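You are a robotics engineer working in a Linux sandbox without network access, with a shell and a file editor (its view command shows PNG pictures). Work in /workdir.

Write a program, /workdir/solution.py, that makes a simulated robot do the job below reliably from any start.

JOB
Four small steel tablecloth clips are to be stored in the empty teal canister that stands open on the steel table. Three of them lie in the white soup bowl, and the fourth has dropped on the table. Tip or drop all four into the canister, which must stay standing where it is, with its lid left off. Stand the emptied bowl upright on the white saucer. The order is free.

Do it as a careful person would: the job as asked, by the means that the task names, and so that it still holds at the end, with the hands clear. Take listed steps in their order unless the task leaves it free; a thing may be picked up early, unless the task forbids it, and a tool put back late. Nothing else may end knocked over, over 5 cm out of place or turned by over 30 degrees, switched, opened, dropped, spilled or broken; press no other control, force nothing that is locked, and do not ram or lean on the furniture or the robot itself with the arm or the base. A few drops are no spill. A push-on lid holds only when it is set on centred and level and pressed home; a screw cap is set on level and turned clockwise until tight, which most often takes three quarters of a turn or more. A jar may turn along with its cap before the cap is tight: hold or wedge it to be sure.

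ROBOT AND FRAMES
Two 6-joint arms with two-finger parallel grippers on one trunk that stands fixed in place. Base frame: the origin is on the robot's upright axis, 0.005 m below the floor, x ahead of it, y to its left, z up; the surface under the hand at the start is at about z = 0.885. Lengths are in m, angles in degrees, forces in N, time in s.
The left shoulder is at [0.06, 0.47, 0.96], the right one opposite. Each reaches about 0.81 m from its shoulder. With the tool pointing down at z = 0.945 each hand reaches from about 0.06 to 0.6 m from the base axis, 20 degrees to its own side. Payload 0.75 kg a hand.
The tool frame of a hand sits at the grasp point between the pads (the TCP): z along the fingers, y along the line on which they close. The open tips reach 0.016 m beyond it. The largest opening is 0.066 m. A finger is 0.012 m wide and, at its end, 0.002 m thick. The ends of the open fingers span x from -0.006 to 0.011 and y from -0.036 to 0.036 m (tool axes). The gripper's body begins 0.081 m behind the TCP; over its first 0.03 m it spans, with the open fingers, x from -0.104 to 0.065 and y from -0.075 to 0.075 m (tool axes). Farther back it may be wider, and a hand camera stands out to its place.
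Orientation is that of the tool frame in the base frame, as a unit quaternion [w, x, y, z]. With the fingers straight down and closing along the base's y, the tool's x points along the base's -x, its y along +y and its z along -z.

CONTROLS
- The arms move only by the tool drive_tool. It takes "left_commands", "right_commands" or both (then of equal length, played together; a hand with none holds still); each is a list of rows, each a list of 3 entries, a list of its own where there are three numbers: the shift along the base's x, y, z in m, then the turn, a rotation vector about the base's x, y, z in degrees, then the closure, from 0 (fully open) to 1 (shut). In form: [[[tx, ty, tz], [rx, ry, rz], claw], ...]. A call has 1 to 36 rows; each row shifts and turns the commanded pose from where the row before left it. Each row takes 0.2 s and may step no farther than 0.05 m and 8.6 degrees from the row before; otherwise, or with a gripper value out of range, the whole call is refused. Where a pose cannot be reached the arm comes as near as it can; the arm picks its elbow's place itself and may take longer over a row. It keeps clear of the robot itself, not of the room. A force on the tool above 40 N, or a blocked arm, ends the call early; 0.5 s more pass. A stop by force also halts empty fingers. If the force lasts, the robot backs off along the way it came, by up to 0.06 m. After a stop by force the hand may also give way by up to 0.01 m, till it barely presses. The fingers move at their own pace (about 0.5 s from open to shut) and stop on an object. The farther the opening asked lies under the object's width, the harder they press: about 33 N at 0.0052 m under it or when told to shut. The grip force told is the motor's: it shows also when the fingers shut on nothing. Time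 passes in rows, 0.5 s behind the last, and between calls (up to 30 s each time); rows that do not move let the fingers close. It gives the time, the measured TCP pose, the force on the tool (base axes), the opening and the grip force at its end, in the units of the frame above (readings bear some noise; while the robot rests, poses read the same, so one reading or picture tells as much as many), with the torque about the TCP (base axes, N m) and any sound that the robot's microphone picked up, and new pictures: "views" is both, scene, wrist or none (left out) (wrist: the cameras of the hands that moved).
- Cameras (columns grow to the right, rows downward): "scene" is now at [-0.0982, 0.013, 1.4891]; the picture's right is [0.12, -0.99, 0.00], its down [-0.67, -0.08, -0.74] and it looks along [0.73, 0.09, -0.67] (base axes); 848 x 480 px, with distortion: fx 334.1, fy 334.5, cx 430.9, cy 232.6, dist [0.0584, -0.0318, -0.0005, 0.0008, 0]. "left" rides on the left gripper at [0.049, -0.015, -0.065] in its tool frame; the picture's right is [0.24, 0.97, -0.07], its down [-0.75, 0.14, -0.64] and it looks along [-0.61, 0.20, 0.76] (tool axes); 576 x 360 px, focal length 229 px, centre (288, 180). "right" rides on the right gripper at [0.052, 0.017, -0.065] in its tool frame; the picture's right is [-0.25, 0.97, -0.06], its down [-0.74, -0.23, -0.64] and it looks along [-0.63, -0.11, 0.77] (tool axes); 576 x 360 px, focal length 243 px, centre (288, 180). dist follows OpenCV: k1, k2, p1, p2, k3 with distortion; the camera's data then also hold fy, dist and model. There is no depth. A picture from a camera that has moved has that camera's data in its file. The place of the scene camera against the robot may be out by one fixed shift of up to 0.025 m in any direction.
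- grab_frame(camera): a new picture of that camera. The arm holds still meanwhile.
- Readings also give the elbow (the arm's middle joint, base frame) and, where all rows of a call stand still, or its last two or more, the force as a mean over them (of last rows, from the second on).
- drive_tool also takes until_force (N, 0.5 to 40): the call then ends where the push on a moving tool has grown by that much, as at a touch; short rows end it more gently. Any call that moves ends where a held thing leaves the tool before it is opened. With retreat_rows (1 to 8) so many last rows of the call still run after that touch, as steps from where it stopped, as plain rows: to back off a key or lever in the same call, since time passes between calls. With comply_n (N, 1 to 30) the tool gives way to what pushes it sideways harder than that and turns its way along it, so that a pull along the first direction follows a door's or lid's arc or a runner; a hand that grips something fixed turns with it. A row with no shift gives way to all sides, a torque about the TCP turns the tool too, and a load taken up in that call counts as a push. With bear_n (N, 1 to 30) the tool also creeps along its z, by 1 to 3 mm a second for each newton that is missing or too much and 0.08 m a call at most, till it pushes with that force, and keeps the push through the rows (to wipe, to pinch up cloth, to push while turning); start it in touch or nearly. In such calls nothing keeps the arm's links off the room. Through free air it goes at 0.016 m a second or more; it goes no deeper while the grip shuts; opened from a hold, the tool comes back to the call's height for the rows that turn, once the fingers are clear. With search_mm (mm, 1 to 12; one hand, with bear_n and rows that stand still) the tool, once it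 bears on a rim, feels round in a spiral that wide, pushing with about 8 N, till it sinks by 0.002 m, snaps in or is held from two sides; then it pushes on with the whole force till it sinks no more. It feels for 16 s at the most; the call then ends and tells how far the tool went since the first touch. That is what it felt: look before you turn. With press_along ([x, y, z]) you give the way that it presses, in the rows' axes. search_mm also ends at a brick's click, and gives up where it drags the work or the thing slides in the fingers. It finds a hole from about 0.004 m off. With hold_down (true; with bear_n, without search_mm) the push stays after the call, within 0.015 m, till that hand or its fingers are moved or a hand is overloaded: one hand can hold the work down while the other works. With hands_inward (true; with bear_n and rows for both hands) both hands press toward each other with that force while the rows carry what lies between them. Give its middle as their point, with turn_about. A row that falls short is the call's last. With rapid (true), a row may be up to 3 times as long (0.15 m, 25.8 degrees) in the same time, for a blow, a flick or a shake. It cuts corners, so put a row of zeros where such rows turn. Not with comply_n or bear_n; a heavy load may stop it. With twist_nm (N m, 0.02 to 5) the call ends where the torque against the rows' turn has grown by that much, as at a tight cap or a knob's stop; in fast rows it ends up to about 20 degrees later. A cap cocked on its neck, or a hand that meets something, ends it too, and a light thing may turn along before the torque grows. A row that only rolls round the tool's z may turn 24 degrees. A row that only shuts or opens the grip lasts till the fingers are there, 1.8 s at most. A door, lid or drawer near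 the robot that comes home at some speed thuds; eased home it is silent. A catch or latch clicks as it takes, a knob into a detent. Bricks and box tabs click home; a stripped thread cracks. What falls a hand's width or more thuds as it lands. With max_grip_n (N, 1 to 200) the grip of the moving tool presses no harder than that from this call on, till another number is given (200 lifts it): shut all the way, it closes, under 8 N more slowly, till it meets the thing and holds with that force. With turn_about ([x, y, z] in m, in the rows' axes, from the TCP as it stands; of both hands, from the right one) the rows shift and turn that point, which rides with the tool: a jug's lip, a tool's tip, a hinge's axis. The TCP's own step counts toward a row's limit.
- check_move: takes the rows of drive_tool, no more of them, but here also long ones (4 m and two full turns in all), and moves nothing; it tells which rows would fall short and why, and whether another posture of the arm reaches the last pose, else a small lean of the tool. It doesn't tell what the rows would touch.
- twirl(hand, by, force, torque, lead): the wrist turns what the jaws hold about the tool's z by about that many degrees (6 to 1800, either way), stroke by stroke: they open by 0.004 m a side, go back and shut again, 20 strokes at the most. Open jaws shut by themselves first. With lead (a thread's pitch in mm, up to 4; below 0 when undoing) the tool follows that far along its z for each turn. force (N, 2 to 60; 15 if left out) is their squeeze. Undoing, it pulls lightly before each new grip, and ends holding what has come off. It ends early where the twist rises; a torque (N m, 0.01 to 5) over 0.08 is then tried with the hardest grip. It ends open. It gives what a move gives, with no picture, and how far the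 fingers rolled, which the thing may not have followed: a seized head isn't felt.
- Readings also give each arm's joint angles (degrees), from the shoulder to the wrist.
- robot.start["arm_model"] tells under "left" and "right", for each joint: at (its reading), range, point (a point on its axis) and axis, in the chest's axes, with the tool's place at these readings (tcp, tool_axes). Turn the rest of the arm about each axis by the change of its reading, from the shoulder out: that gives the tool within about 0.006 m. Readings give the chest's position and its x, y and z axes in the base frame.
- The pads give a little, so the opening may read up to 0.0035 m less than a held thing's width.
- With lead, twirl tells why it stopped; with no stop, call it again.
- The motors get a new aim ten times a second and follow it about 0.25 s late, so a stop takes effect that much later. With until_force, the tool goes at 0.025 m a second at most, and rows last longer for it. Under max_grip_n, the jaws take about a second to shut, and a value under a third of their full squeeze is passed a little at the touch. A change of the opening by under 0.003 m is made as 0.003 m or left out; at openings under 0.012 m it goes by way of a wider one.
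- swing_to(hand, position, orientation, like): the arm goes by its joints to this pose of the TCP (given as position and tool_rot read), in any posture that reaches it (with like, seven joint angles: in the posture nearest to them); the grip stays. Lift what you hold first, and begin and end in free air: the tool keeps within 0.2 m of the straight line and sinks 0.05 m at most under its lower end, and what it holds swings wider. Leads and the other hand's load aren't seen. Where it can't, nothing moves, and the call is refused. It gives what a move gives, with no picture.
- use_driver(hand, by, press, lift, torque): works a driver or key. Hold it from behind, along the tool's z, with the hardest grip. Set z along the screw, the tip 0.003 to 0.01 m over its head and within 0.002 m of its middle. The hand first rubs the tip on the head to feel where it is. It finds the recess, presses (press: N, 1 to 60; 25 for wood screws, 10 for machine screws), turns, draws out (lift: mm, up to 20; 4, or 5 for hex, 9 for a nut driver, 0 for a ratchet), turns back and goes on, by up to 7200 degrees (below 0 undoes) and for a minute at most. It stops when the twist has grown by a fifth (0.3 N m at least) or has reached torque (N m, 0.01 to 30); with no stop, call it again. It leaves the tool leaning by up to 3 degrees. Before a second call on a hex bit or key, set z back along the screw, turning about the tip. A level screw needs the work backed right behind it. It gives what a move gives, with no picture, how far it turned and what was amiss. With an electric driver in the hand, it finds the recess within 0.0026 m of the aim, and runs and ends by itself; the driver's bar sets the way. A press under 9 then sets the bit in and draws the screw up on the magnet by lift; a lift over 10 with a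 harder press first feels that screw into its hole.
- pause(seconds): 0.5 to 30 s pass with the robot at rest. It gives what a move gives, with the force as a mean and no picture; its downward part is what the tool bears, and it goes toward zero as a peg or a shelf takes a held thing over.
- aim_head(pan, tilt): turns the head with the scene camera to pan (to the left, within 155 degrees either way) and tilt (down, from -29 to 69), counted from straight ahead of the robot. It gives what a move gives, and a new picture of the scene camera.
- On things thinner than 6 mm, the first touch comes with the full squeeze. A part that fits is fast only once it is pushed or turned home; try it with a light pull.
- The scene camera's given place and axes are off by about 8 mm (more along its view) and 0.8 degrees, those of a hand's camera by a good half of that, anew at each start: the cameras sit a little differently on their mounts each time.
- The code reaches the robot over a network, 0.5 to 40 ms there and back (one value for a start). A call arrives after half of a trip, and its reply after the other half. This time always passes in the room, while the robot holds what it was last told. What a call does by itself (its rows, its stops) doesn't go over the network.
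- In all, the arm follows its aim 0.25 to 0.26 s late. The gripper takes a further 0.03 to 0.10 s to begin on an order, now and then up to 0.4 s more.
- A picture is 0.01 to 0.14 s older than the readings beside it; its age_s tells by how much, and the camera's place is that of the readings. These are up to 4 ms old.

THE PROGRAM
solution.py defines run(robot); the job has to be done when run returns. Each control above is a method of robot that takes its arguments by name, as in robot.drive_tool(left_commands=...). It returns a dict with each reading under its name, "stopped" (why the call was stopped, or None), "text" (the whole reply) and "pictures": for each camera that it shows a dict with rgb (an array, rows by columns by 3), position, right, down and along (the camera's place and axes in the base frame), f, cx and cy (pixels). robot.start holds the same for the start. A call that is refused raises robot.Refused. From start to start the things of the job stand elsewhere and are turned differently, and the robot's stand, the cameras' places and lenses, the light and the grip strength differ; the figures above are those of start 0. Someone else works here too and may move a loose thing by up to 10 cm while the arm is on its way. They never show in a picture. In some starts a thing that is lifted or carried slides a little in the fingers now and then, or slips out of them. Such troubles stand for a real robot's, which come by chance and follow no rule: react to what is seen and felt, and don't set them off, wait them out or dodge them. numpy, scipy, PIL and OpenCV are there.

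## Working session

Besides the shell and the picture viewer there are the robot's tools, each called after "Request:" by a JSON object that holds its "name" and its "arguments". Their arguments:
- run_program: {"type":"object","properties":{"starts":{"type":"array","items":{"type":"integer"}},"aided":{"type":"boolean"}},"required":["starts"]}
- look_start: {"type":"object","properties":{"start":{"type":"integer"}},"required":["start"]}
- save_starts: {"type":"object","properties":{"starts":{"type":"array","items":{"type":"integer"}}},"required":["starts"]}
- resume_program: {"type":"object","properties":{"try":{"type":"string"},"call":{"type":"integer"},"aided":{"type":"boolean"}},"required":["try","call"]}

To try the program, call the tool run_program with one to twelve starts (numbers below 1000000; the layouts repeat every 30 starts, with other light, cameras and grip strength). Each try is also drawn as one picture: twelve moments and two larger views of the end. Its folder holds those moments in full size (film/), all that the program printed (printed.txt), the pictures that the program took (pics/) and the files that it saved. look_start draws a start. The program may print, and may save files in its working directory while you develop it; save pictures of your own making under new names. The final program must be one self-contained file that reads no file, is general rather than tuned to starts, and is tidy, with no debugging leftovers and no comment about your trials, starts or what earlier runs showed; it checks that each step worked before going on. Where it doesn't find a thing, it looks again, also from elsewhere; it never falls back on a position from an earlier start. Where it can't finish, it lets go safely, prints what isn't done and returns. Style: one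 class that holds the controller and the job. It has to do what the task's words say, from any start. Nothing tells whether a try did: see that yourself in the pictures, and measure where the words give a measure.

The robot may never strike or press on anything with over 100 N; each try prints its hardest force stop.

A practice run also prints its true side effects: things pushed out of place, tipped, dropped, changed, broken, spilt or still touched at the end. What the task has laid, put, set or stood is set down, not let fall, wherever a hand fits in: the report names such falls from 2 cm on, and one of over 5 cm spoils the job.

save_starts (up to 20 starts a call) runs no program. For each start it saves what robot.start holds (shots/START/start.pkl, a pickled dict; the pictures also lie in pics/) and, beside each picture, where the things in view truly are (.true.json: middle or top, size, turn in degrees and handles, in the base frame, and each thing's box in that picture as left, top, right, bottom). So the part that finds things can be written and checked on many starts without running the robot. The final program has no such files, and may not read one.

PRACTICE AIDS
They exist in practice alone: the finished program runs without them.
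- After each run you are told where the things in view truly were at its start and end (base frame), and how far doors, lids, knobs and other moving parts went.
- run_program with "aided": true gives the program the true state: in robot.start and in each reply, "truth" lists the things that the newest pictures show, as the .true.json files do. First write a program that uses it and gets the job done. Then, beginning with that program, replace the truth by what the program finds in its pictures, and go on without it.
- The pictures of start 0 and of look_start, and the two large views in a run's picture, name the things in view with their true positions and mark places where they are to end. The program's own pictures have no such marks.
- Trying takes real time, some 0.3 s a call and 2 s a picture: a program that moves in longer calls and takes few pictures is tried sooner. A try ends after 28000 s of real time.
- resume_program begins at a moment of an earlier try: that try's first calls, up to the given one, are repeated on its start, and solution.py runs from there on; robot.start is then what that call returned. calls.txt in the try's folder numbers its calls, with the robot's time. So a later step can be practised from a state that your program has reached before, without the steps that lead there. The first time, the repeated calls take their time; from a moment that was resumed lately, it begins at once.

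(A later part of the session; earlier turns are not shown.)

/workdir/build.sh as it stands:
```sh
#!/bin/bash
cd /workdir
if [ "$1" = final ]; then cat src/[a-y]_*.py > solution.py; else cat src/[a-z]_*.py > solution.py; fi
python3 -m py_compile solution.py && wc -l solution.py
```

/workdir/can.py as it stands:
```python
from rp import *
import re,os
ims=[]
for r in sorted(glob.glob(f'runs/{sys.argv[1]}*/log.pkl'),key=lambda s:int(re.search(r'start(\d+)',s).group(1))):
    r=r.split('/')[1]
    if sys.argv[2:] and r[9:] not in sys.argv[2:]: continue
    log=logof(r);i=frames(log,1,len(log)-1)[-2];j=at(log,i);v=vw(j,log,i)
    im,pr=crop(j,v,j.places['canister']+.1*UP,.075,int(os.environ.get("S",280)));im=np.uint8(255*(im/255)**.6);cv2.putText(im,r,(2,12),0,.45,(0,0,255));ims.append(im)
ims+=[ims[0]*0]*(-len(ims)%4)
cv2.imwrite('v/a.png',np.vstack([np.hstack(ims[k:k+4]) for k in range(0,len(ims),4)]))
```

Request:
{"name": "run_program", "arguments": {"starts": [144,145,146,147,148,149,154,157,164,167,168,197]}}

```text
start 144: the program ran to its end; ended at 304 s after 150 calls; force stops 0; side effects: none; picture: runs/034_start144/film.png
truly, at the start (base frame, m): tablecloth clip middle [0.545, -0.297, 0.916], turned -109.0 degrees; canister middle [0.422, -0.08, 0.946], turned 2.0 degrees; tablecloth clip middle [0.567, -0.275, 0.907], turned -56.0 degrees; tablecloth clip middle [0.54, -0.279, 0.893], turned 51.0 degrees; tablecloth clip middle [0.357, 0.023, 0.885], turned 45.0 degrees; soup bowl middle [0.545, -0.278, 0.907], turned -84.0 degrees; saucer middle [0.703, -0.175, 0.886], turned 15.0 degrees; stained napkin middle [0.484, 0.399, 0.879], its own corners [[0.25, 0.479, 0.879], [0.399, 0.166, 0.879], [0.72, 0.317, 0.879],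 [0.569, 0.636, 0.88]], 99% lying open
truly, at the end (base frame, m): tablecloth clip middle [0.442, -0.107, 0.908], turned 146.0 degrees; canister middle [0.422, -0.079, 0.946], turned 2.0 degrees; tablecloth clip middle [0.411, -0.092, 0.904], turned 167.0 degrees; tablecloth clip middle [0.439, -0.062, 0.903], turned 164.0 degrees; soup bowl middle [0.707, -0.178, 0.916], turned 177.0 degrees; saucer middle [0.703, -0.175, 0.886], turned 15.0 degrees; stained napkin middle [0.484, 0.399, 0.879], its own corners [[0.25, 0.479, 0.879], [0.399, 0.166, 0.879], [0.72, 0.317, 0.879], [0.569, 0.636, 0.88]], 99% lying open; napkin middle [0.578, -0.566, 0.879], its own corners [[0.39, -0.382, 0.88], [0.398, -0.746, 0.879], [0.758, -0.744, 0.879], [0.75, -0.38, 0.88]], 100% lying open
The bowl stands empty on the saucer, and no clip is to be seen on the table.

start 145: the program ran to its end; ended at 301 s after 159 calls; force stops 0; side effects: none; picture: runs/034_start145/film.png
truly, at the start (base frame, m): tablecloth clip middle [0.488, -0.164, 0.899], turned -100.0 degrees; canister middle [0.318, 0.058, 0.952], turned 24.0 degrees; tablecloth clip middle [0.465, -0.162, 0.909], turned -51.0 degrees; tablecloth clip middle [0.489, -0.132, 0.899], turned 12.0 degrees; tablecloth clip middle [0.483, 0.193, 0.891], turned 170.0 degrees; soup bowl middle [0.477, -0.152, 0.914], turned -88.0 degrees; saucer middle [0.518, 0.027, 0.893], turned 1.0 degrees; stained napkin middle [0.456, 0.527, 0.886], its own corners [[0.226, 0.62, 0.885], [0.357, 0.299, 0.885], [0.686, 0.431, 0.886], [0.554, 0.759, 0.887]], 99% lying open
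truly, at the end (base frame, m): tablecloth clip middle [0.319, 0.044, 0.9], turned -70.0 degrees; canister middle [0.318, 0.058, 0.952], turned 24.0 degrees; tablecloth clip middle [0.302, 0.047, 0.901], turned -143.0 degrees; tablecloth clip middle [0.307, 0.08, 0.899], turned 27.0 degrees; tablecloth clip middle [0.341, 0.059, 0.908], turned 61.0 degrees; soup bowl middle [0.521, 0.029, 0.923], turned -132.0 degrees; saucer middle [0.518, 0.027, 0.893], turned 1.0 degrees; stained napkin middle [0.456, 0.527, 0.886], its own corners [[0.226, 0.62, 0.885], [0.357, 0.299, 0.885], [0.686, 0.431, 0.886], [0.554, 0.759, 0.887]], 99% lying open; napkin middle [0.494, -0.442, 0.885], its own corners [[0.316, -0.247, 0.887], [0.303, -0.61, 0.886], [0.663, -0.629, 0.886], [0.676, -0.266, 0.886]], 100% lying open
The bowl stands empty on the saucer, and no clip is to be seen on the table.

start 146: the program ran to its end; ended at 289 s after 148 calls; force stops 0; side effects: none; picture: runs/034_start146/film.png
truly, at the start (base frame, m): tablecloth clip middle [0.512, -0.189, 0.915], turned 80.0 degrees; canister middle [0.404, 0.01, 0.954], turned -132.0 degrees; tablecloth clip middle [0.508, -0.176, 0.927], turned -70.0 degrees; tablecloth clip middle [0.515, -0.195, 0.901], turned -161.0 degrees; tablecloth clip middle [0.323, 0.175, 0.893], turned -96.0 degrees; soup bowl middle [0.516, -0.191, 0.915], turned -87.0 degrees; saucer middle [0.681, -0.184, 0.894], turned -176.0 degrees; stained napkin middle [0.482, 0.487, 0.888], its own corners [[0.251, 0.576, 0.887], [0.387, 0.258, 0.887], [0.714, 0.396, 0.887], [0.577, 0.72, 0.888]], 99% lying open
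truly, at the end (base frame, m): canister middle [0.404, 0.01, 0.954], turned -132.0 degrees; soup bowl middle [0.683, -0.18, 0.924], turned -156.0 degrees; saucer middle [0.681, -0.184, 0.894], turned -176.0 degrees; stained napkin middle [0.482, 0.487, 0.888], its own corners [[0.251, 0.576, 0.887], [0.387, 0.258, 0.887], [0.714, 0.396, 0.887], [0.577, 0.72, 0.888]], 99% lying open; napkin middle [0.538, -0.481, 0.887], its own corners [[0.356, -0.289, 0.889], [0.35, -0.653, 0.887], [0.71, -0.665, 0.887], [0.717, -0.302, 0.888]], 100% lying open
The bowl stands empty on the saucer, and no clip is to be seen on the table.

start 147: the program ran to its end; ended at 293 s after 151 calls; force stops 0; side effects: none; picture: runs/034_start147/film.png
truly, at the start (base frame, m): tablecloth clip middle [0.498, -0.247, 0.884], turned -104.0 degrees; canister middle [0.423, -0.073, 0.938], turned -143.0 degrees; tablecloth clip middle [0.475, -0.243, 0.895], turned -54.0 degrees; tablecloth clip middle [0.501, -0.215, 0.884], turned 8.0 degrees; tablecloth clip middle [0.424, 0.147, 0.876], turned -8.0 degrees; soup bowl middle [0.488, -0.234, 0.899], turned -92.0 degrees; saucer middle [0.647, -0.226, 0.878], turned 174.0 degrees; stained napkin middle [0.514, 0.445, 0.871], its own corners [[0.292, 0.554, 0.871], [0.4, 0.225, 0.871], [0.737, 0.333, 0.871], [0.629, 0.669, 0.872]], 99% lying open; napkin middle [0.484, -0.524, 0.871], its own corners [[0.32, -0.317, 0.872], [0.281, -0.679, 0.871], [0.639, -0.723, 0.871], [0.678, -0.362, 0.871]], 100% lying open
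truly, at the end (base frame, m): tablecloth clip middle [0.45, -0.056, 0.882], turned -11.0 degrees; canister middle [0.423, -0.073, 0.938], turned -143.0 degrees; tablecloth clip middle [0.444, -0.087, 0.889], turned -6.0 degrees; soup bowl middle [0.653, -0.224, 0.908], turned -108.0 degrees; saucer middle [0.647, -0.226, 0.878], turned 174.0 degrees; napkin middle [0.484, -0.524, 0.871], its own corners [[0.32, -0.317, 0.872], [0.281, -0.679, 0.871], [0.639, -0.723, 0.871], [0.678, -0.362, 0.871]], 100% lying open; stained napkin middle [0.514, 0.445, 0.871], its own corners [[0.292, 0.554, 0.871], [0.4, 0.225, 0.871], [0.737, 0.333, 0.871], [0.629, 0.669, 0.872]], 99% lying open
truly, parts that move: iron heat dial turns from 0 (shut) to 270 (open) degrees: 0 at the start, 0 to 0 on the way, 0 at the end
The bowl stands empty on the saucer, and no clip is to be seen on the table.

start 148: the program ran to its end; ended at 400 s after 201 calls; force stops 0; side effects: none; picture: runs/034_start148/film.png
truly, at the start (base frame, m): tablecloth clip middle [0.512, -0.067, 0.911], turned -111.0 degrees; canister middle [0.371, 0.101, 0.942], turned -77.0 degrees; tablecloth clip middle [0.534, -0.043, 0.903], turned -53.0 degrees; tablecloth clip middle [0.516, -0.041, 0.889], turned 152.0 degrees; tablecloth clip middle [0.396, 0.255, 0.881], turned -60.0 degrees; soup bowl middle [0.513, -0.048, 0.904], turned -83.0 degrees; saucer middle [0.619, 0.075, 0.883], turned -83.0 degrees; stained napkin middle [0.439, 0.627, 0.876], its own corners [[0.204, 0.703, 0.875], [0.358, 0.392, 0.875], [0.676, 0.549, 0.876], [0.52, 0.865, 0.877]], 99% lying open; napkin middle [0.551, -0.336, 0.875], its own corners [[0.359, -0.156, 0.877], [0.374, -0.519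, 0.876], [0.734, -0.51, 0.876], [0.719, -0.147, 0.876]], 100% lying open; lid middle [0.608, 0.345, 0.897], turned -83.0 degrees
truly, at the end (base frame, m): tablecloth clip middle [0.355, 0.076, 0.885], turned -66.0 degrees; canister middle [0.372, 0.103, 0.942], turned -77.0 degrees; tablecloth clip middle [0.371, 0.12, 0.894], turned 35.0 degrees; tablecloth clip middle [0.391, 0.107, 0.904], turned -80.0 degrees; tablecloth clip middle [0.358, 0.135, 0.918], turned -169.0 degrees; soup bowl middle [0.621, 0.073, 0.913], turned -101.0 degrees; saucer middle [0.619, 0.075, 0.883], turned -83.0 degrees; stained napkin middle [0.439, 0.627, 0.876], its own corners [[0.204, 0.703, 0.875], [0.358, 0.392, 0.875], [0.676, 0.549, 0.876], [0.52, 0.865, 0.877]], 99% lying open; napkin middle [0.551, -0.336, 0.875], its own corners [[0.359, -0.156, 0.877], [0.374, -0.519, 0.876], [0.734, -0.51, 0.876], [0.719, -0.147, 0.876]], 100% lying open; lid middle [0.608, 0.345, 0.897], turned -83.0 degrees
The bowl stands empty on the saucer, and no clip is to be seen on the table.

start 149: the program ran to its end; ended at 387 s after 197 calls; force stops 0; side effects: none; picture: runs/034_start149/film.png
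truly, at the start (base frame, m): tablecloth clip middle [0.521, -0.143, 0.897], turned -148.0 degrees; canister middle [0.376, 0.025, 0.939], turned -55.0 degrees; tablecloth clip middle [0.49, -0.126, 0.894], turned -55.0 degrees; tablecloth clip middle [0.491, -0.126, 0.886], turned 117.0 degrees; tablecloth clip middle [0.498, 0.3, 0.878], turned 18.0 degrees; soup bowl middle [0.5, -0.13, 0.9], turned -85.0 degrees; saucer middle [0.601, 0.04, 0.879], turned -86.0 degrees; stained napkin middle [0.447, 0.547, 0.873], its own corners [[0.214, 0.63, 0.872], [0.359, 0.315, 0.872], [0.681, 0.462, 0.872], [0.535, 0.783, 0.873]], 99% lying open; napkin middle [0.53, -0.419, 0.872], its own corners [[0.343, -0.232, 0.874], [0.347, -0.596, 0.872], [0.707, -0.598, 0.872], [0.703, -0.235, 0.873]], 100% lying open
truly, at the end (base frame, m): tablecloth clip middle [0.383, -0.004, 0.88], turned -168.0 degrees; canister middle [0.376, 0.025, 0.939], turned -55.0 degrees; tablecloth clip middle [0.368, 0.033, 0.882], turned 5.0 degrees; tablecloth clip middle [0.372, 0.029, 0.882], turned -176.0 degrees; tablecloth clip middle [0.365, 0.026, 0.896], turned -86.0 degrees; soup bowl middle [0.601, 0.041, 0.909], turned -47.0 degrees; saucer middle [0.601, 0.04, 0.879], turned -86.0 degrees; stained napkin middle [0.447, 0.547, 0.873], its own corners [[0.214, 0.63, 0.872], [0.359, 0.315, 0.872], [0.681, 0.462, 0.872], [0.535, 0.783, 0.873]], 99% lying open; napkin middle [0.53, -0.419, 0.872], its own corners [[0.343, -0.232, 0.874], [0.347, -0.596, 0.872], [0.707, -0.598, 0.872], [0.703, -0.235, 0.873]], 100% lying open
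The bowl stands empty on the saucer, and no clip is to be seen on the table.

start 154: the program ran to its end; ended at 285 s after 147 calls; force stops 0; side effects: none; picture: runs/034_start154/film.png
truly, at the start (base frame, m): tablecloth clip middle [0.459, -0.136, 0.905], turned -145.0 degrees; canister middle [0.33, 0.112, 0.948], turned 162.0 degrees; tablecloth clip middle [0.478, -0.106, 0.897], turned -63.0 degrees; tablecloth clip middle [0.449, -0.107, 0.895], turned -176.0 degrees; tablecloth clip middle [0.452, 0.206, 0.887], turned 75.0 degrees; soup bowl middle [0.456, -0.107, 0.909], turned -93.0 degrees; saucer middle [0.508, 0.072, 0.888], turned 9.0 degrees; napkin middle [0.448, -0.397, 0.881], its own corners [[0.287, -0.188, 0.882], [0.243, -0.549, 0.881], [0.6, -0.599, 0.881], [0.644, -0.238, 0.882]], 100% lying open; stained napkin middle [0.492, 0.571, 0.881], its own corners [[0.271, 0.684, 0.881], [0.374, 0.353, 0.881], [0.713, 0.456, 0.881], [0.609, 0.794, 0.882]], 99% lying open
truly, at the end (base frame, m): tablecloth clip middle [0.316, 0.124, 0.891], turned -44.0 degrees; canister middle [0.331, 0.111, 0.948], turned 162.0 degrees; tablecloth clip middle [0.346, 0.144, 0.891], turned 116.0 degrees; tablecloth clip middle [0.35, 0.085, 0.893], turned -108.0 degrees; tablecloth clip middle [0.325, 0.092, 0.911], turned -17.0 degrees; soup bowl middle [0.511, 0.072, 0.918], turned -11.0 degrees; saucer middle [0.508, 0.072, 0.888], turned 9.0 degrees; napkin middle [0.448, -0.397, 0.881], its own corners [[0.287, -0.188, 0.882], [0.243, -0.549, 0.881], [0.6, -0.599, 0.881], [0.644, -0.238, 0.882]], 100% lying open; stained napkin middle [0.492, 0.571, 0.881], its own corners [[0.271, 0.684, 0.881], [0.374, 0.353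, 0.881], [0.713, 0.456, 0.881], [0.609, 0.794, 0.882]], 99% lying open
truly, parts that move: iron heat dial turns from 0 (shut) to 270 (open) degrees: 0 at the start, 0 to 0 on the way, 0 at the end
The bowl stands empty on the saucer, and no clip is to be seen on the table.

start 157: the program ran to its end; ended at 282 s after 146 calls; force stops 0; side effects: none; picture: runs/034_start157/film.png
truly, at the start (base frame, m): tablecloth clip middle [0.47, -0.253, 0.89], turned -108.0 degrees; canister middle [0.448, -0.053, 0.943], turned 166.0 degrees; tablecloth clip middle [0.448, -0.248, 0.901], turned -59.0 degrees; tablecloth clip middle [0.476, -0.222, 0.89], turned 3.0 degrees; tablecloth clip middle [0.398, 0.078, 0.882], turned -10.0 degrees; soup bowl middle [0.461, -0.238, 0.905], turned -95.0 degrees; saucer middle [0.636, -0.125, 0.884], turned -7.0 degrees; stained napkin middle [0.531, 0.437, 0.877], its own corners [[0.316, 0.561, 0.877], [0.402, 0.225, 0.877], [0.746, 0.312, 0.877], [0.659, 0.654, 0.878]], 99% lying open; napkin middle [0.439, -0.528, 0.876], its own corners [[0.289, -0.311, 0.878], [0.228, -0.669, 0.877], [0.582, -0.736, 0.877], [0.643, -0.378, 0.877]], 100% lying open
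truly, at the end (base frame, m): tablecloth clip middle [0.457, -0.064, 0.886], turned -119.0 degrees; canister middle [0.448, -0.053, 0.943], turned 165.0 degrees; tablecloth clip middle [0.466, -0.074, 0.887], turned 52.0 degrees; soup bowl middle [0.635, -0.121, 0.914], turned -141.0 degrees; saucer middle [0.636, -0.125, 0.884], turned -7.0 degrees; napkin middle [0.439, -0.528, 0.876], its own corners [[0.289, -0.311, 0.878], [0.228, -0.669, 0.877], [0.582, -0.736, 0.877], [0.643, -0.378, 0.877]], 100% lying open; stained napkin middle [0.531, 0.437, 0.877], its own corners [[0.316, 0.561, 0.877], [0.402, 0.225, 0.877], [0.746, 0.312, 0.877], [0.659, 0.654, 0.878]], 99% lying open
The bowl stands empty on the saucer, and no clip is to be seen on the table.

start 164: the program ran to its end; ended at 629 s after 350 calls; force stops 0; side effects: none; picture: runs/034_start164/film.png
truly, at the start (base frame, m): tablecloth clip middle [0.464, -0.274, 0.898], turned -132.0 degrees; canister middle [0.352, -0.031, 0.951], turned -100.0 degrees; tablecloth clip middle [0.474, -0.264, 0.911], turned -89.0 degrees; tablecloth clip middle [0.478, -0.247, 0.898], turned -13.0 degrees; tablecloth clip middle [0.378, 0.159, 0.89], turned -85.0 degrees; soup bowl middle [0.459, -0.258, 0.913], turned -95.0 degrees; saucer middle [0.629, -0.174, 0.892], turned 160.0 degrees; stained napkin middle [0.521, 0.418, 0.885], its own corners [[0.305, 0.539, 0.884], [0.395, 0.204, 0.884], [0.738, 0.295, 0.885], [0.647, 0.636, 0.886]], 99% lying open
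truly, at the end (base frame, m): canister middle [0.352, -0.03, 0.951], turned -100.0 degrees; tablecloth clip middle [0.383, -0.038, 0.919], turned 73.0 degrees; soup bowl middle [0.633, -0.174, 0.922], turned 68.0 degrees; saucer middle [0.629, -0.174, 0.892], turned 160.0 degrees; napkin middle [0.44, -0.548, 0.884], its own corners [[0.288, -0.333, 0.886], [0.23, -0.692, 0.885], [0.585, -0.755, 0.885], [0.642, -0.396, 0.885]], 100% lying open; stained napkin middle [0.521, 0.418, 0.885], its own corners [[0.305, 0.539, 0.884], [0.395, 0.204, 0.884], [0.738, 0.295, 0.885], [0.647, 0.636, 0.886]], 99% lying open
Trying again: the bowl slipped out of the fingers
The bowl stands empty on the saucer, and no clip is to be seen on the table.

start 167: the program ran to its end; ended at 366 s after 188 calls; force stops 0; side effects: none; picture: runs/034_start167/film.png
truly, at the start (base frame, m): tablecloth clip middle [0.53, -0.074, 0.91], turned -120.0 degrees; canister middle [0.43, 0.117, 0.949], turned 147.0 degrees; tablecloth clip middle [0.515, -0.027, 0.92], turned -170.0 degrees; tablecloth clip middle [0.514, -0.051, 0.896], turned 0.0 degrees; tablecloth clip middle [0.344, 0.346, 0.888], turned 61.0 degrees; soup bowl middle [0.519, -0.051, 0.91], turned -83.0 degrees; saucer middle [0.637, 0.124, 0.889], turned -171.0 degrees; napkin middle [0.558, -0.339, 0.882], its own corners [[0.366, -0.158, 0.884], [0.381, -0.522, 0.882], [0.741, -0.513, 0.882], [0.726, -0.15, 0.883]], 100% lying open
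truly, at the end (base frame, m): tablecloth clip middle [0.434, 0.126, 0.892], turned 176.0 degrees; canister middle [0.431, 0.118, 0.949], turned 147.0 degrees; tablecloth clip middle [0.399, 0.101, 0.912], turned -104.0 degrees; tablecloth clip middle [0.41, 0.117, 0.891], turned -68.0 degrees; tablecloth clip middle [0.442, 0.109, 0.904], turned 125.0 degrees; soup bowl middle [0.639, 0.122, 0.919], turned -112.0 degrees; saucer middle [0.637, 0.124, 0.889], turned -171.0 degrees; stained napkin middle [0.446, 0.624, 0.883], its own corners [[0.21, 0.7, 0.882], [0.364, 0.39, 0.882], [0.683, 0.546, 0.882], [0.526, 0.862, 0.883]], 99% lying open; napkin middle [0.558, -0.339, 0.882], its own corners [[0.366, -0.158, 0.884], [0.381, -0.522, 0.882], [0.741, -0.513, 0.882], [0.726, -0.15, 0.883]], 100% lying open
The bowl stands empty on the saucer, and no clip is to be seen on the table.

start 168: the program ran to its end; ended at 286 s after 146 calls; force stops 0; side effects: none; picture: runs/034_start168/film.png
truly, at the start (base frame, m): tablecloth clip middle [0.574, -0.282, 0.91], turned -103.0 degrees; canister middle [0.435, -0.017, 0.949], turned -164.0 degrees; tablecloth clip middle [0.551, -0.246, 0.922], turned -125.0 degrees; tablecloth clip middle [0.558, -0.267, 0.897], turned 13.0 degrees; tablecloth clip middle [0.35, 0.135, 0.889], turned -30.0 degrees; soup bowl middle [0.558, -0.265, 0.91], turned -84.0 degrees; saucer middle [0.698, -0.172, 0.89], turned -170.0 degrees; stained napkin middle [0.489, 0.411, 0.883], its own corners [[0.253, 0.488, 0.882], [0.406, 0.177, 0.882], [0.725, 0.332, 0.883], [0.57, 0.649, 0.884]], 99% lying open
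truly, at the end (base frame, m): tablecloth clip middle [0.418, -0.018, 0.905], turned -58.0 degrees; canister middle [0.434, -0.016, 0.949], turned -163.0 degrees; tablecloth clip middle [0.436, -0.047, 0.893], turned -38.0 degrees; tablecloth clip middle [0.44, -0.022, 0.908], turned 93.0 degrees; tablecloth clip middle [0.436, -0.032, 0.913], turned 88.0 degrees; soup bowl middle [0.704, -0.172, 0.919], turned -138.0 degrees; saucer middle [0.698, -0.172, 0.89], turned -170.0 degrees; stained napkin middle [0.489, 0.411, 0.883], its own corners [[0.253, 0.488, 0.882], [0.406, 0.177, 0.882], [0.725, 0.332, 0.883], [0.57, 0.649, 0.884]], 99% lying open; napkin middle [0.595, -0.553, 0.882], its own corners [[0.404, -0.371, 0.884], [0.417, -0.735, 0.883], [0.777, -0.728, 0.882], [0.764, -0.365, 0.883]], 100% lying open
The bowl stands empty on the saucer, and no clip is to be seen on the table.

start 197: the program ran to its end; ended at 407 s after 209 calls; force stops 0; side effects: none; picture: runs/034_start197/film.png
truly, at the start (base frame, m): tablecloth clip middle [0.53, -0.074, 0.91], turned -120.0 degrees; canister middle [0.43, 0.117, 0.949], turned 147.0 degrees; tablecloth clip middle [0.515, -0.027, 0.92], turned -170.0 degrees; tablecloth clip middle [0.514, -0.051, 0.896], turned 0.0 degrees; tablecloth clip middle [0.344, 0.346, 0.888], turned 61.0 degrees; soup bowl middle [0.519, -0.051, 0.91], turned -83.0 degrees; saucer middle [0.637, 0.124, 0.889], turned -171.0 degrees; stained napkin middle [0.446, 0.624, 0.883], its own corners [[0.21, 0.7, 0.882], [0.364, 0.39, 0.882], [0.683, 0.546, 0.882], [0.526, 0.862, 0.883]], 99% lying open; napkin middle [0.558, -0.339, 0.882], its own corners [[0.366, -0.158, 0.884], [0.381, -0.522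, 0.882], [0.741, -0.513, 0.882], [0.726, -0.15, 0.883]], 100% lying open; lid middle [0.614, 0.343, 0.903], turned -83.0 degrees
truly, at the end (base frame, m): tablecloth clip middle [0.443, 0.131, 0.892], turned 135.0 degrees; canister middle [0.43, 0.117, 0.949], turned 147.0 degrees; tablecloth clip middle [0.418, 0.145, 0.894], turned 175.0 degrees; tablecloth clip middle [0.401, 0.098, 0.892], turned 162.0 degrees; tablecloth clip middle [0.436, 0.092, 0.906], turned -143.0 degrees; soup bowl middle [0.637, 0.119, 0.919], turned -122.0 degrees; saucer middle [0.637, 0.124, 0.889], turned -171.0 degrees; stained napkin middle [0.446, 0.624, 0.883], its own corners [[0.21, 0.7, 0.882], [0.364, 0.39, 0.882], [0.683, 0.546, 0.882], [0.526, 0.862, 0.883]], 99% lying open; napkin middle [0.558, -0.339, 0.882], its own corners [[0.366, -0.158, 0.884], [0.381, -0.522, 0.882], [0.741, -0.513, 0.882], [0.726, -0.15, 0.883]], 100% lying open; lid middle [0.614, 0.343, 0.903], turned -83.0 degrees
truly, parts that move: iron heat dial turns from 0 (shut) to 270 (open) degrees: 0 at the start, 0 to 0 on the way, 0 at the end
Trying again: something has been moved
The bowl stands empty on the saucer, and no clip is to be seen on the table.
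```

```bash
cd /workdir && python3 edge.py 034 | sed 's/next_ //g; s/edge.*bowl 0.2[0-9]* //'; python3 aud.py 034 | grep -B1 -vE "drop_clip|^$|^034" | cut -c1-110; S=330 python3 can.py 034 144 146 147 157 164; grep -E "> |look_into|  X " runs/034_start164/trace.txt | cut -c1-60 | tr '\n' ' ' | tr -s ' '
```

```text
034_start144 | br 0.132 [27 29 28 31 29 30] cl 0.078 
034_start145 | br 0.085 [27 26 22 26] cl 0.075 
034_start146 | br 0.130 [27 26 28 27 22 23] cl 0.046 
034_start147 | br 0.164 [27 28 26 31 28 26] cl 0.148 
034_start148 | br 0.111 [28 30] bl -0.031 [27 29 24 29 27] cl 0.108 
034_start149 | br 0.119 [28 31 27 30 28] br 0.119 [26 24] cl 0.115 
034_start154 | br -0.016 [27 24 30 26 30] cl 0.090 
034_start157 | br 0.205 [27 28 26 27 25] cl 0.134 
034_start164 | br -0.021 [27 28 27 22 26 25] br 0.110 [27 25 24] br 0.155 [27] br -0.020 [27 26 21 24] br 0.150 [28 27 30] cl 0.102 
034_start167 | br 0.118 [28 26 29] bl 0.015 [27 25 27 24 26] cl 0.096 
034_start168 | br 0.140 [27 24 23 24 25] cl 0.057 
034_start197 | br 0.114 [28 27] bl 0.024 [27 22 24 21 24 22] cl 0.099 
034_start154
  [70] right can 0.004 ball 10 room 0.004 ['pour']
  [71] right can 0.003 ball 10 room 0.003 ['pour']
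--
034_start157
  [73] right can 0.012 ball 9 room 0.012 ['pour']
034_start164
  [169] right can 0.010 ball 9 room 0.010 ['see_to_bowl', 'loosen_clips', 'glide']
[0] > get_bearings [41] look_into arr(1448, 3) 0.2s [41] > take_bowl [57] > pour [78] > stand_bowl [98] look_into arr(1251, 3) 0.2s [98] > take_bowl [113] > pour [133] > hand_over [151] look_into arr(816, 3) 0.2s [151] > loosen_clips [151] > confirm_clip [155] > pinch [172] > take_bowl [185] X drive RuntimeError('the bowl slipped out of the fi [185] X take_bowl RuntimeError('the bowl slipped out of th [185] > let_go [194] look_into arr(784, 3) 0.2s [194] > take_bowl [211] > pour [231] > hand_over [251] look_into [] 0.2s [251] > take_bowl [266] > stand_bowl [285] look_into [] 0.2s [295] > confirm_clip [299] > take_clip [299] > pinch [308] > drop_clip [331] > confirm_clip [336] > confirm_clip [341] > confirm_clip [350] look_into arr(422, 3) 0.2s 
```

View /workdir/v/a.png

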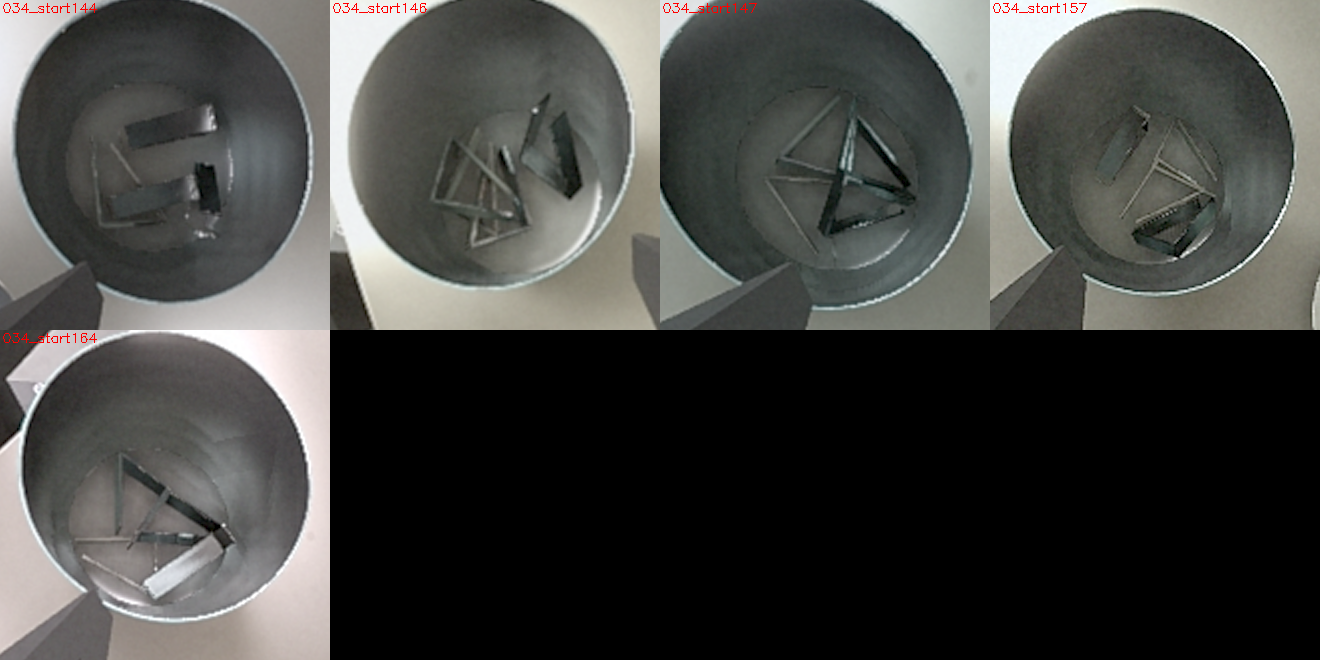

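```bash
cd /workdir && ./build.sh final && cp solution.py final_035.py && md5sum solution.py && awk 'length>120' solution.py; grep -nE "open\(|pickle|imwrite|truth|Spy" solution.py; python3 -c "import solution"
```

```text
1522 solution.py
7f1b1efa95f2ca163e97a45307821f0c  solution.py
```

Request:
{"name": "run_program", "arguments": {"starts": [300,303,306,309,312,314,317,319,321,323,326,328]}}

```text
start 300: the program ran to its end; ended at 280 s after 141 calls; force stops 0; side effects: none; picture: runs/035_start300/film.png
truly, at the start (base frame, m): tablecloth clip middle [0.471, -0.275, 0.925], turned -112.0 degrees; canister middle [0.288, -0.085, 0.953], turned -3.0 degrees; tablecloth clip middle [0.494, -0.253, 0.913], turned -57.0 degrees; tablecloth clip middle [0.466, -0.257, 0.9], turned 11.0 degrees; tablecloth clip middle [0.275, 0.085, 0.892], turned -139.0 degrees; soup bowl middle [0.472, -0.256, 0.914], turned -88.0 degrees; saucer middle [0.625, -0.168, 0.893], turned -88.0 degrees; stained napkin middle [0.456, 0.423, 0.886], its own corners [[0.228, 0.519, 0.886], [0.355, 0.197, 0.886], [0.686, 0.326, 0.886], [0.557, 0.654, 0.887]], 99% lying open; napkin middle [0.486, -0.546, 0.886], its own corners [[0.31, -0.349, 0.887], [0.293, -0.713, 0.886], [0.653, -0.735, 0.886], [0.669, -0.372, 0.886]], 100% lying open
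truly, at the end (base frame, m): tablecloth clip middle [0.271, -0.081, 0.896], turned -118.0 degrees; canister middle [0.287, -0.085, 0.953], turned -3.0 degrees; tablecloth clip middle [0.281, -0.094, 0.896], turned 169.0 degrees; tablecloth clip middle [0.301, -0.087, 0.909], turned 56.0 degrees; tablecloth clip middle [0.273, -0.067, 0.91], turned -175.0 degrees; soup bowl middle [0.629, -0.168, 0.923], turned -48.0 degrees; saucer middle [0.625, -0.168, 0.893], turned -88.0 degrees; stained napkin middle [0.456, 0.423, 0.886], its own corners [[0.228, 0.519, 0.886], [0.355, 0.197, 0.886], [0.686, 0.326, 0.886], [0.557, 0.654, 0.887]], 99% lying open; napkin middle [0.486, -0.546, 0.886], its own corners [[0.31, -0.349, 0.887], [0.293, -0.713, 0.886], [0.653, -0.735, 0.886], [0.669, -0.372, 0.886]], 100% lying open
The bowl stands empty on the saucer, and no clip is to be seen on the table.

start 303: the program ran to its end; ended at 334 s after 171 calls; force stops 0; side effects: none; picture: runs/035_start303/film.png
truly, at the start (base frame, m): tablecloth clip middle [0.5, -0.273, 0.911], turned -98.0 degrees; canister middle [0.423, -0.073, 0.95], turned -146.0 degrees; tablecloth clip middle [0.493, -0.234, 0.917], turned -133.0 degrees; tablecloth clip middle [0.491, -0.26, 0.898], turned 21.0 degrees; tablecloth clip middle [0.345, 0.109, 0.89], turned -49.0 degrees; soup bowl middle [0.497, -0.259, 0.911], turned -86.0 degrees; saucer middle [0.647, -0.161, 0.891], turned -172.0 degrees; stained napkin middle [0.457, 0.419, 0.884], its own corners [[0.225, 0.507, 0.883], [0.365, 0.189, 0.883], [0.69, 0.33, 0.884], [0.55, 0.654, 0.885]], 99% lying open
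truly, at the end (base frame, m): tablecloth clip middle [0.411, -0.087, 0.906], turned -35.0 degrees; canister middle [0.422, -0.072, 0.95], turned -146.0 degrees; tablecloth clip middle [0.435, -0.081, 0.904], turned 98.0 degrees; tablecloth clip middle [0.409, -0.057, 0.909], turned 41.0 degrees; soup bowl middle [0.648, -0.16, 0.92], turned -125.0 degrees; saucer middle [0.647, -0.161, 0.891], turned -172.0 degrees; stained napkin middle [0.457, 0.419, 0.884], its own corners [[0.225, 0.507, 0.883], [0.365, 0.189, 0.883], [0.69, 0.33, 0.884], [0.55, 0.654, 0.885]], 99% lying open; napkin middle [0.522, -0.548, 0.883], its own corners [[0.339, -0.358, 0.885], [0.336, -0.722, 0.884], [0.696, -0.731, 0.883], [0.699, -0.368, 0.884]], 100% lying open
Trying again: a clip lies where no hand can pinch it
The bowl stands empty on the saucer, and no clip is to be seen on the table.

start 306: the program ran to its end; ended at 350 s after 183 calls; force stops 0; side effects: none; picture: runs/035_start306/film.png
truly, at the start (base frame, m): tablecloth clip middle [0.453, -0.33, 0.924], turned -125.0 degrees; canister middle [0.347, -0.157, 0.956], turned 152.0 degrees; tablecloth clip middle [0.487, -0.317, 0.916], turned -59.0 degrees; tablecloth clip middle [0.461, -0.326, 0.903], turned -135.0 degrees; tablecloth clip middle [0.514, -0.052, 0.895], turned -176.0 degrees; soup bowl middle [0.459, -0.313, 0.917], turned -95.0 degrees; saucer middle [0.627, -0.249, 0.896], turned -109.0 degrees; stained napkin middle [0.525, 0.363, 0.889], its own corners [[0.31, 0.486, 0.889], [0.398, 0.15, 0.889], [0.741, 0.239, 0.889], [0.653, 0.58, 0.89]], 99% lying open
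truly, at the end (base frame, m): canister middle [0.347, -0.158, 0.956], turned 152.0 degrees; tablecloth clip middle [0.346, -0.177, 0.9], turned 55.0 degrees; tablecloth clip middle [0.367, -0.169, 0.92], turned -128.0 degrees; soup bowl middle [0.626, -0.247, 0.926], turned -62.0 degrees; saucer middle [0.627, -0.249, 0.896], turned -109.0 degrees; napkin middle [0.437, -0.602, 0.889], its own corners [[0.286, -0.386, 0.89], [0.226, -0.745, 0.889], [0.581, -0.81, 0.889], [0.641, -0.452, 0.889]], 100% lying open; stained napkin middle [0.525, 0.363, 0.889], its own corners [[0.31, 0.486, 0.889], [0.398, 0.15, 0.889], [0.741, 0.239, 0.889], [0.653, 0.58, 0.89]], 99% lying open
The bowl stands empty on the saucer, and no clip is to be seen on the table.

start 309: the program ran to its end; ended at 336 s after 167 calls; force stops 0; side effects: none; picture: runs/035_start309/film.png
truly, at the start (base frame, m): tablecloth clip middle [0.535, 0.112, 0.917], turned -119.0 degrees; canister middle [0.404, 0.271, 0.948], turned 94.0 degrees; tablecloth clip middle [0.562, 0.132, 0.909], turned -65.0 degrees; tablecloth clip middle [0.534, 0.131, 0.895], turned 51.0 degrees; tablecloth clip middle [0.518, 0.397, 0.887], turned 61.0 degrees; soup bowl middle [0.54, 0.13, 0.91], turned -95.0 degrees; saucer middle [0.72, 0.253, 0.889], turned -87.0 degrees
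truly, at the end (base frame, m): tablecloth clip middle [0.415, 0.299, 0.891], turned 107.0 degrees; canister middle [0.403, 0.271, 0.948], turned 94.0 degrees; tablecloth clip middle [0.417, 0.26, 0.909], turned 71.0 degrees; tablecloth clip middle [0.401, 0.252, 0.902], turned 71.0 degrees; tablecloth clip middle [0.403, 0.288, 0.922], turned -44.0 degrees; soup bowl middle [0.724, 0.255, 0.919], turned -126.0 degrees; saucer middle [0.72, 0.253, 0.889], turned -87.0 degrees
Trying again: something has been moved
The bowl stands empty on the saucer, and no clip is to be seen on the table.

start 312: the program ran to its end; ended at 291 s after 143 calls; force stops 0; side effects: none; picture: runs/035_start312/film.png
truly, at the start (base frame, m): tablecloth clip middle [0.485, 0.019, 0.915], turned -135.0 degrees; canister middle [0.402, 0.195, 0.95], turned -69.0 degrees; tablecloth clip middle [0.501, 0.059, 0.912], turned -28.0 degrees; tablecloth clip middle [0.474, 0.048, 0.898], turned 67.0 degrees; tablecloth clip middle [0.463, 0.308, 0.89], turned -122.0 degrees; soup bowl middle [0.48, 0.048, 0.912], turned -89.0 degrees; saucer middle [0.635, 0.173, 0.891], turned 9.0 degrees; napkin middle [0.488, -0.242, 0.883], its own corners [[0.316, -0.042, 0.885], [0.293, -0.405, 0.884], [0.652, -0.434, 0.884], [0.675, -0.072, 0.884]], 100% lying open
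truly, at the end (base frame, m): tablecloth clip middle [0.378, 0.17, 0.894], turned 175.0 degrees; canister middle [0.402, 0.195, 0.95], turned -69.0 degrees; tablecloth clip middle [0.391, 0.206, 0.901], turned 106.0 degrees; tablecloth clip middle [0.418, 0.216, 0.914], turned 2.0 degrees; tablecloth clip middle [0.409, 0.182, 0.92], turned 111.0 degrees; soup bowl middle [0.64, 0.172, 0.921], turned -114.0 degrees; saucer middle [0.635, 0.173, 0.891], turned 9.0 degrees; lid middle [0.616, 0.43, 0.905], turned -89.0 degrees; napkin middle [0.488, -0.242, 0.883], its own corners [[0.316, -0.042, 0.885], [0.293, -0.405, 0.884], [0.652, -0.434, 0.884], [0.675, -0.072, 0.884]], 100% lying open; stained napkin middle [0.478, 0.727, 0.884], its own corners [[0.251, 0.827, 0.884], [0.372, 0.503, 0.884], [0.705, 0.625, 0.884], [0.583, 0.956, 0.885]], 99% lying open
truly, parts that move: iron heat dial turns from 0 (shut) to 270 (open) degrees: 0 at the start, 0 to 0 on the way, 0 at the end
The bowl stands empty on the saucer, and no clip is to be seen on the table.

start 314: the program ran to its end; ended at 968 s after 546 calls; force stops 0; side effects: none; picture: runs/035_start314/film.png
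truly, at the start (base frame, m): tablecloth clip middle [0.464, -0.274, 0.898], turned -132.0 degrees; canister middle [0.352, -0.031, 0.951], turned -100.0 degrees; tablecloth clip middle [0.474, -0.263, 0.911], turned -89.0 degrees; tablecloth clip middle [0.478, -0.247, 0.898], turned -13.0 degrees; tablecloth clip middle [0.378, 0.159, 0.89], turned -85.0 degrees; soup bowl middle [0.459, -0.258, 0.913], turned -95.0 degrees; saucer middle [0.629, -0.174, 0.892], turned 160.0 degrees; stained napkin middle [0.521, 0.418, 0.885], its own corners [[0.305, 0.539, 0.884], [0.395, 0.204, 0.884], [0.738, 0.295, 0.885], [0.647, 0.636, 0.886]], 99% lying open; napkin middle [0.44, -0.548, 0.884], its own corners [[0.288, -0.333, 0.886], [0.23, -0.692, 0.885], [0.585, -0.755, 0.885], [0.642, -0.396, 0.885]], 100% lying open
truly, at the end (base frame, m): canister middle [0.352, -0.031, 0.951], turned -100.0 degrees; soup bowl middle [0.633, -0.173, 0.922], turned -37.0 degrees; saucer middle [0.629, -0.174, 0.892], turned 160.0 degrees; napkin middle [0.44, -0.548, 0.884], its own corners [[0.288, -0.333, 0.886], [0.23, -0.692, 0.885], [0.585, -0.755, 0.885], [0.642, -0.396, 0.885]], 100% lying open; stained napkin middle [0.521, 0.418, 0.885], its own corners [[0.305, 0.539, 0.884], [0.395, 0.204, 0.884], [0.738, 0.295, 0.885], [0.647, 0.636, 0.886]], 99% lying open
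truly, parts that move: iron heat dial turns from 0 (shut) to 270 (open) degrees: 0 at the start, 0 to 0 on the way, 0 at the end
The bowl stands empty on the saucer, and no clip is to be seen on the table.

start 317: the program ran to its end; ended at 427 s after 217 calls; force stops 0; side effects: none; picture: runs/035_start317/film.png
truly, at the start (base frame, m): tablecloth clip middle [0.53, -0.074, 0.91], turned -120.0 degrees; canister middle [0.43, 0.117, 0.949], turned 147.0 degrees; tablecloth clip middle [0.515, -0.027, 0.92], turned -170.0 degrees; tablecloth clip middle [0.514, -0.051, 0.896], turned 0.0 degrees; tablecloth clip middle [0.344, 0.346, 0.888], turned 61.0 degrees; soup bowl middle [0.519, -0.051, 0.91], turned -83.0 degrees; saucer middle [0.637, 0.124, 0.889], turned -171.0 degrees; stained napkin middle [0.446, 0.624, 0.883], its own corners [[0.21, 0.7, 0.882], [0.364, 0.39, 0.882], [0.683, 0.546, 0.882], [0.526, 0.862, 0.883]], 99% lying open; napkin middle [0.558, -0.339, 0.882], its own corners [[0.366, -0.158, 0.884], [0.381, -0.522, 0.882], [0.741, -0.513, 0.882], [0.726, -0.15, 0.883]], 100% lying open; lid middle [0.614, 0.343, 0.903], turned -83.0 degrees
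truly, at the end (base frame, m): tablecloth clip middle [0.456, 0.113, 0.912], turned 137.0 degrees; canister middle [0.43, 0.117, 0.949], turned 147.0 degrees; tablecloth clip middle [0.415, 0.131, 0.892], turned 86.0 degrees; tablecloth clip middle [0.445, 0.144, 0.904], turned 19.0 degrees; tablecloth clip middle [0.423, 0.095, 0.907], turned -14.0 degrees; soup bowl middle [0.635, 0.123, 0.919], turned -175.0 degrees; saucer middle [0.637, 0.124, 0.889], turned -171.0 degrees; stained napkin middle [0.446, 0.624, 0.883], its own corners [[0.21, 0.7, 0.882], [0.364, 0.39, 0.882], [0.683, 0.546, 0.882], [0.526, 0.862, 0.883]], 99% lying open; napkin middle [0.558, -0.339, 0.882], its own corners [[0.366, -0.158, 0.884], [0.381, -0.522, 0.882], [0.741, -0.513, 0.882], [0.726, -0.15, 0.883]], 100% lying open
Trying again: the bowl slipped out of the fingers
The bowl stands empty on the saucer, and no clip is to be seen on the table.

start 319: the program ran to its end; ended at 344 s after 183 calls; force stops 0; side effects: none; picture: runs/035_start319/film.png
truly, at the start (base frame, m): tablecloth clip middle [0.446, -0.236, 0.899], turned -144.0 degrees; canister middle [0.301, 0.019, 0.939], turned 132.0 degrees; tablecloth clip middle [0.469, -0.203, 0.891], turned -61.0 degrees; tablecloth clip middle [0.44, -0.205, 0.886], turned -95.0 degrees; tablecloth clip middle [0.471, 0.092, 0.878], turned -35.0 degrees; soup bowl middle [0.446, -0.205, 0.9], turned -90.0 degrees; saucer middle [0.566, -0.095, 0.879], turned -90.0 degrees; stained napkin middle [0.45, 0.474, 0.873], its own corners [[0.224, 0.576, 0.872], [0.342, 0.25, 0.872], [0.676, 0.37, 0.872], [0.557, 0.702, 0.873]], 99% lying open
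truly, at the end (base frame, m): tablecloth clip middle [0.283, 0.02, 0.882], turned -122.0 degrees; canister middle [0.301, 0.018, 0.939], turned 132.0 degrees; tablecloth clip middle [0.316, 0.017, 0.884], turned -72.0 degrees; tablecloth clip middle [0.305, 0.031, 0.895], turned 0.0 degrees; tablecloth clip middle [0.32, -0.011, 0.897], turned -112.0 degrees; soup bowl middle [0.568, -0.094, 0.909], turned -104.0 degrees; saucer middle [0.566, -0.095, 0.879], turned -90.0 degrees; stained napkin middle [0.45, 0.474, 0.873], its own corners [[0.224, 0.576, 0.872], [0.342, 0.25, 0.872], [0.676, 0.37, 0.872], [0.557, 0.702, 0.873]], 99% lying open; napkin middle [0.451, -0.496, 0.872], its own corners [[0.281, -0.294, 0.874], [0.254, -0.657, 0.872], [0.613, -0.689, 0.872], [0.64, -0.327, 0.873]], 100% lying open
truly, parts that move: iron heat dial turns from 0 (shut) to 270 (open) degrees: 0 at the start, 0 to 0 on the way, 0 at the end
Trying again: the bowl slipped out of the fingers
The bowl stands empty on the saucer, and no clip is to be seen on the table.

start 321: the program ran to its end; ended at 375 s after 197 calls; force stops 0; side effects: none; picture: runs/035_start321/film.png
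truly, at the start (base frame, m): tablecloth clip middle [0.448, -0.2, 0.911], turned -161.0 degrees; canister middle [0.35, 0.004, 0.952], turned -55.0 degrees; tablecloth clip middle [0.436, -0.198, 0.902], turned -64.0 degrees; tablecloth clip middle [0.43, -0.206, 0.899], turned -57.0 degrees; tablecloth clip middle [0.419, 0.22, 0.891], turned 21.0 degrees; soup bowl middle [0.436, -0.205, 0.913], turned -91.0 degrees; saucer middle [0.599, -0.094, 0.892], turned -85.0 degrees; stained napkin middle [0.453, 0.474, 0.886], its own corners [[0.229, 0.58, 0.885], [0.341, 0.252, 0.885], [0.677, 0.365, 0.885], [0.565, 0.699, 0.886]], 99% lying open
truly, at the end (base frame, m): canister middle [0.349, 0.005, 0.952], turned -55.0 degrees; soup bowl middle [0.598, -0.087, 0.922], turned -131.0 degrees; saucer middle [0.599, -0.094, 0.892], turned -85.0 degrees; napkin middle [0.436, -0.496, 0.885], its own corners [[0.269, -0.291, 0.887], [0.236, -0.653, 0.885], [0.594, -0.693, 0.885], [0.628, -0.331, 0.886]], 100% lying open; stained napkin middle [0.453, 0.474, 0.886], its own corners [[0.229, 0.58, 0.885], [0.341, 0.252, 0.885], [0.677, 0.365, 0.885], [0.565, 0.699, 0.886]], 99% lying open
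truly, parts that move: iron heat dial turns from 0 (shut) to 270 (open) degrees: 0 at the start, 0 to 0 on the way, 0 at the end
The bowl stands empty on the saucer, and no clip is to be seen on the table.

start 323: the program ran to its end; ended at 309 s after 158 calls; force stops 0; side effects: none; picture: runs/035_start323/film.png
truly, at the start (base frame, m): tablecloth clip middle [0.491, -0.171, 0.884], turned -126.0 degrees; canister middle [0.37, 0.101, 0.938], turned 111.0 degrees; tablecloth clip middle [0.483, -0.141, 0.896], turned -88.0 degrees; tablecloth clip middle [0.502, -0.143, 0.884], turned -6.0 degrees; tablecloth clip middle [0.492, 0.257, 0.876], turned 136.0 degrees; soup bowl middle [0.486, -0.15, 0.899], turned -94.0 degrees; saucer middle [0.637, -0.095, 0.878], turned -5.0 degrees; stained napkin middle [0.535, 0.527, 0.871], its own corners [[0.316, 0.644, 0.871], [0.413, 0.311, 0.871], [0.754, 0.408, 0.871], [0.656, 0.747, 0.872]], 99% lying open
truly, at the end (base frame, m): tablecloth clip middle [0.35, 0.125, 0.914], turned 157.0 degrees; canister middle [0.368, 0.102, 0.938], turned 112.0 degrees; tablecloth clip middle [0.357, 0.066, 0.88], turned -54.0 degrees; tablecloth clip middle [0.362, 0.12, 0.879], turned 158.0 degrees; tablecloth clip middle [0.379, 0.089, 0.886], turned -50.0 degrees; soup bowl middle [0.64, -0.096, 0.908], turned -160.0 degrees; saucer middle [0.637, -0.095, 0.878], turned -5.0 degrees; napkin middle [0.473, -0.44, 0.871], its own corners [[0.316, -0.228, 0.872], [0.266, -0.588, 0.871], [0.622, -0.644, 0.871], [0.672, -0.284, 0.871]], 100% lying open; stained napkin middle [0.535, 0.527, 0.871], its own corners [[0.316, 0.644, 0.871], [0.413, 0.311, 0.871], [0.754, 0.408, 0.871], [0.656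, 0.747, 0.872]], 99% lying open
truly, parts that move: iron heat dial turns from 0 (shut) to 270 (open) degrees: 0 at the start, 0 to 0 on the way, 0 at the end
The bowl stands empty on the saucer, and no clip is to be seen on the table.

start 326: the program ran to its end; ended at 303 s after 155 calls; force stops 0; side effects: none; picture: runs/035_start326/film.png
truly, at the start (base frame, m): tablecloth clip middle [0.512, -0.189, 0.915], turned 80.0 degrees; canister middle [0.404, 0.01, 0.954], turned -132.0 degrees; tablecloth clip middle [0.508, -0.176, 0.927], turned -70.0 degrees; tablecloth clip middle [0.515, -0.195, 0.901], turned -161.0 degrees; tablecloth clip middle [0.323, 0.175, 0.893], turned -96.0 degrees; soup bowl middle [0.516, -0.191, 0.915], turned -87.0 degrees; saucer middle [0.681, -0.184, 0.894], turned -176.0 degrees; stained napkin middle [0.482, 0.487, 0.888], its own corners [[0.251, 0.576, 0.887], [0.387, 0.258, 0.887], [0.714, 0.396, 0.887], [0.577, 0.72, 0.888]], 99% lying open
truly, at the end (base frame, m): canister middle [0.404, 0.01, 0.954], turned -132.0 degrees; soup bowl middle [0.684, -0.182, 0.924], turned -153.0 degrees; saucer middle [0.681, -0.184, 0.894], turned -176.0 degrees; stained napkin middle [0.482, 0.487, 0.888], its own corners [[0.251, 0.576, 0.887], [0.387, 0.258, 0.887], [0.714, 0.396, 0.887], [0.577, 0.72, 0.888]], 99% lying open; napkin middle [0.538, -0.481, 0.887], its own corners [[0.356, -0.289, 0.889], [0.35, -0.653, 0.887], [0.71, -0.665, 0.887], [0.717, -0.302, 0.888]], 100% lying open
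The bowl stands empty on the saucer, and no clip is to be seen on the table.

start 328: the program ran to its end; ended at 388 s after 197 calls; force stops 0; side effects: none; picture: runs/035_start328/film.png
truly, at the start (base frame, m): tablecloth clip middle [0.512, -0.067, 0.911], turned -111.0 degrees; canister middle [0.371, 0.101, 0.942], turned -77.0 degrees; tablecloth clip middle [0.534, -0.043, 0.903], turned -53.0 degrees; tablecloth clip middle [0.516, -0.041, 0.889], turned 152.0 degrees; tablecloth clip middle [0.396, 0.255, 0.881], turned -60.0 degrees; soup bowl middle [0.513, -0.048, 0.904], turned -83.0 degrees; saucer middle [0.619, 0.075, 0.883], turned -83.0 degrees; stained napkin middle [0.439, 0.627, 0.876], its own corners [[0.204, 0.703, 0.875], [0.358, 0.392, 0.875], [0.676, 0.549, 0.876], [0.52, 0.865, 0.877]], 99% lying open; napkin middle [0.551, -0.336, 0.875], its own corners [[0.359, -0.156, 0.877], [0.374, -0.519, 0.876], [0.734, -0.51, 0.876], [0.719, -0.147, 0.876]], 100% lying open; lid middle [0.608, 0.345, 0.897], turned -83.0 degrees
truly, at the end (base frame, m): tablecloth clip middle [0.375, 0.09, 0.885], turned -145.0 degrees; canister middle [0.373, 0.102, 0.942], turned -77.0 degrees; tablecloth clip middle [0.372, 0.132, 0.884], turned -176.0 degrees; tablecloth clip middle [0.386, 0.07, 0.894], turned -116.0 degrees; tablecloth clip middle [0.341, 0.114, 0.9], turned 98.0 degrees; soup bowl middle [0.622, 0.072, 0.913], turned -69.0 degrees; saucer middle [0.619, 0.075, 0.883], turned -83.0 degrees; stained napkin middle [0.439, 0.627, 0.876], its own corners [[0.204, 0.703, 0.875], [0.358, 0.392, 0.875], [0.676, 0.549, 0.876], [0.52, 0.865, 0.877]], 99% lying open; napkin middle [0.551, -0.336, 0.875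], its own corners [[0.359, -0.156, 0.877], [0.374, -0.519, 0.876], [0.734, -0.51, 0.876], [0.719, -0.147, 0.876]], 100% lying open; lid middle [0.608, 0.345, 0.897], turned -83.0 degrees
Trying again: something has been moved
The bowl stands empty on the saucer, and no clip is to be seen on the table.
```

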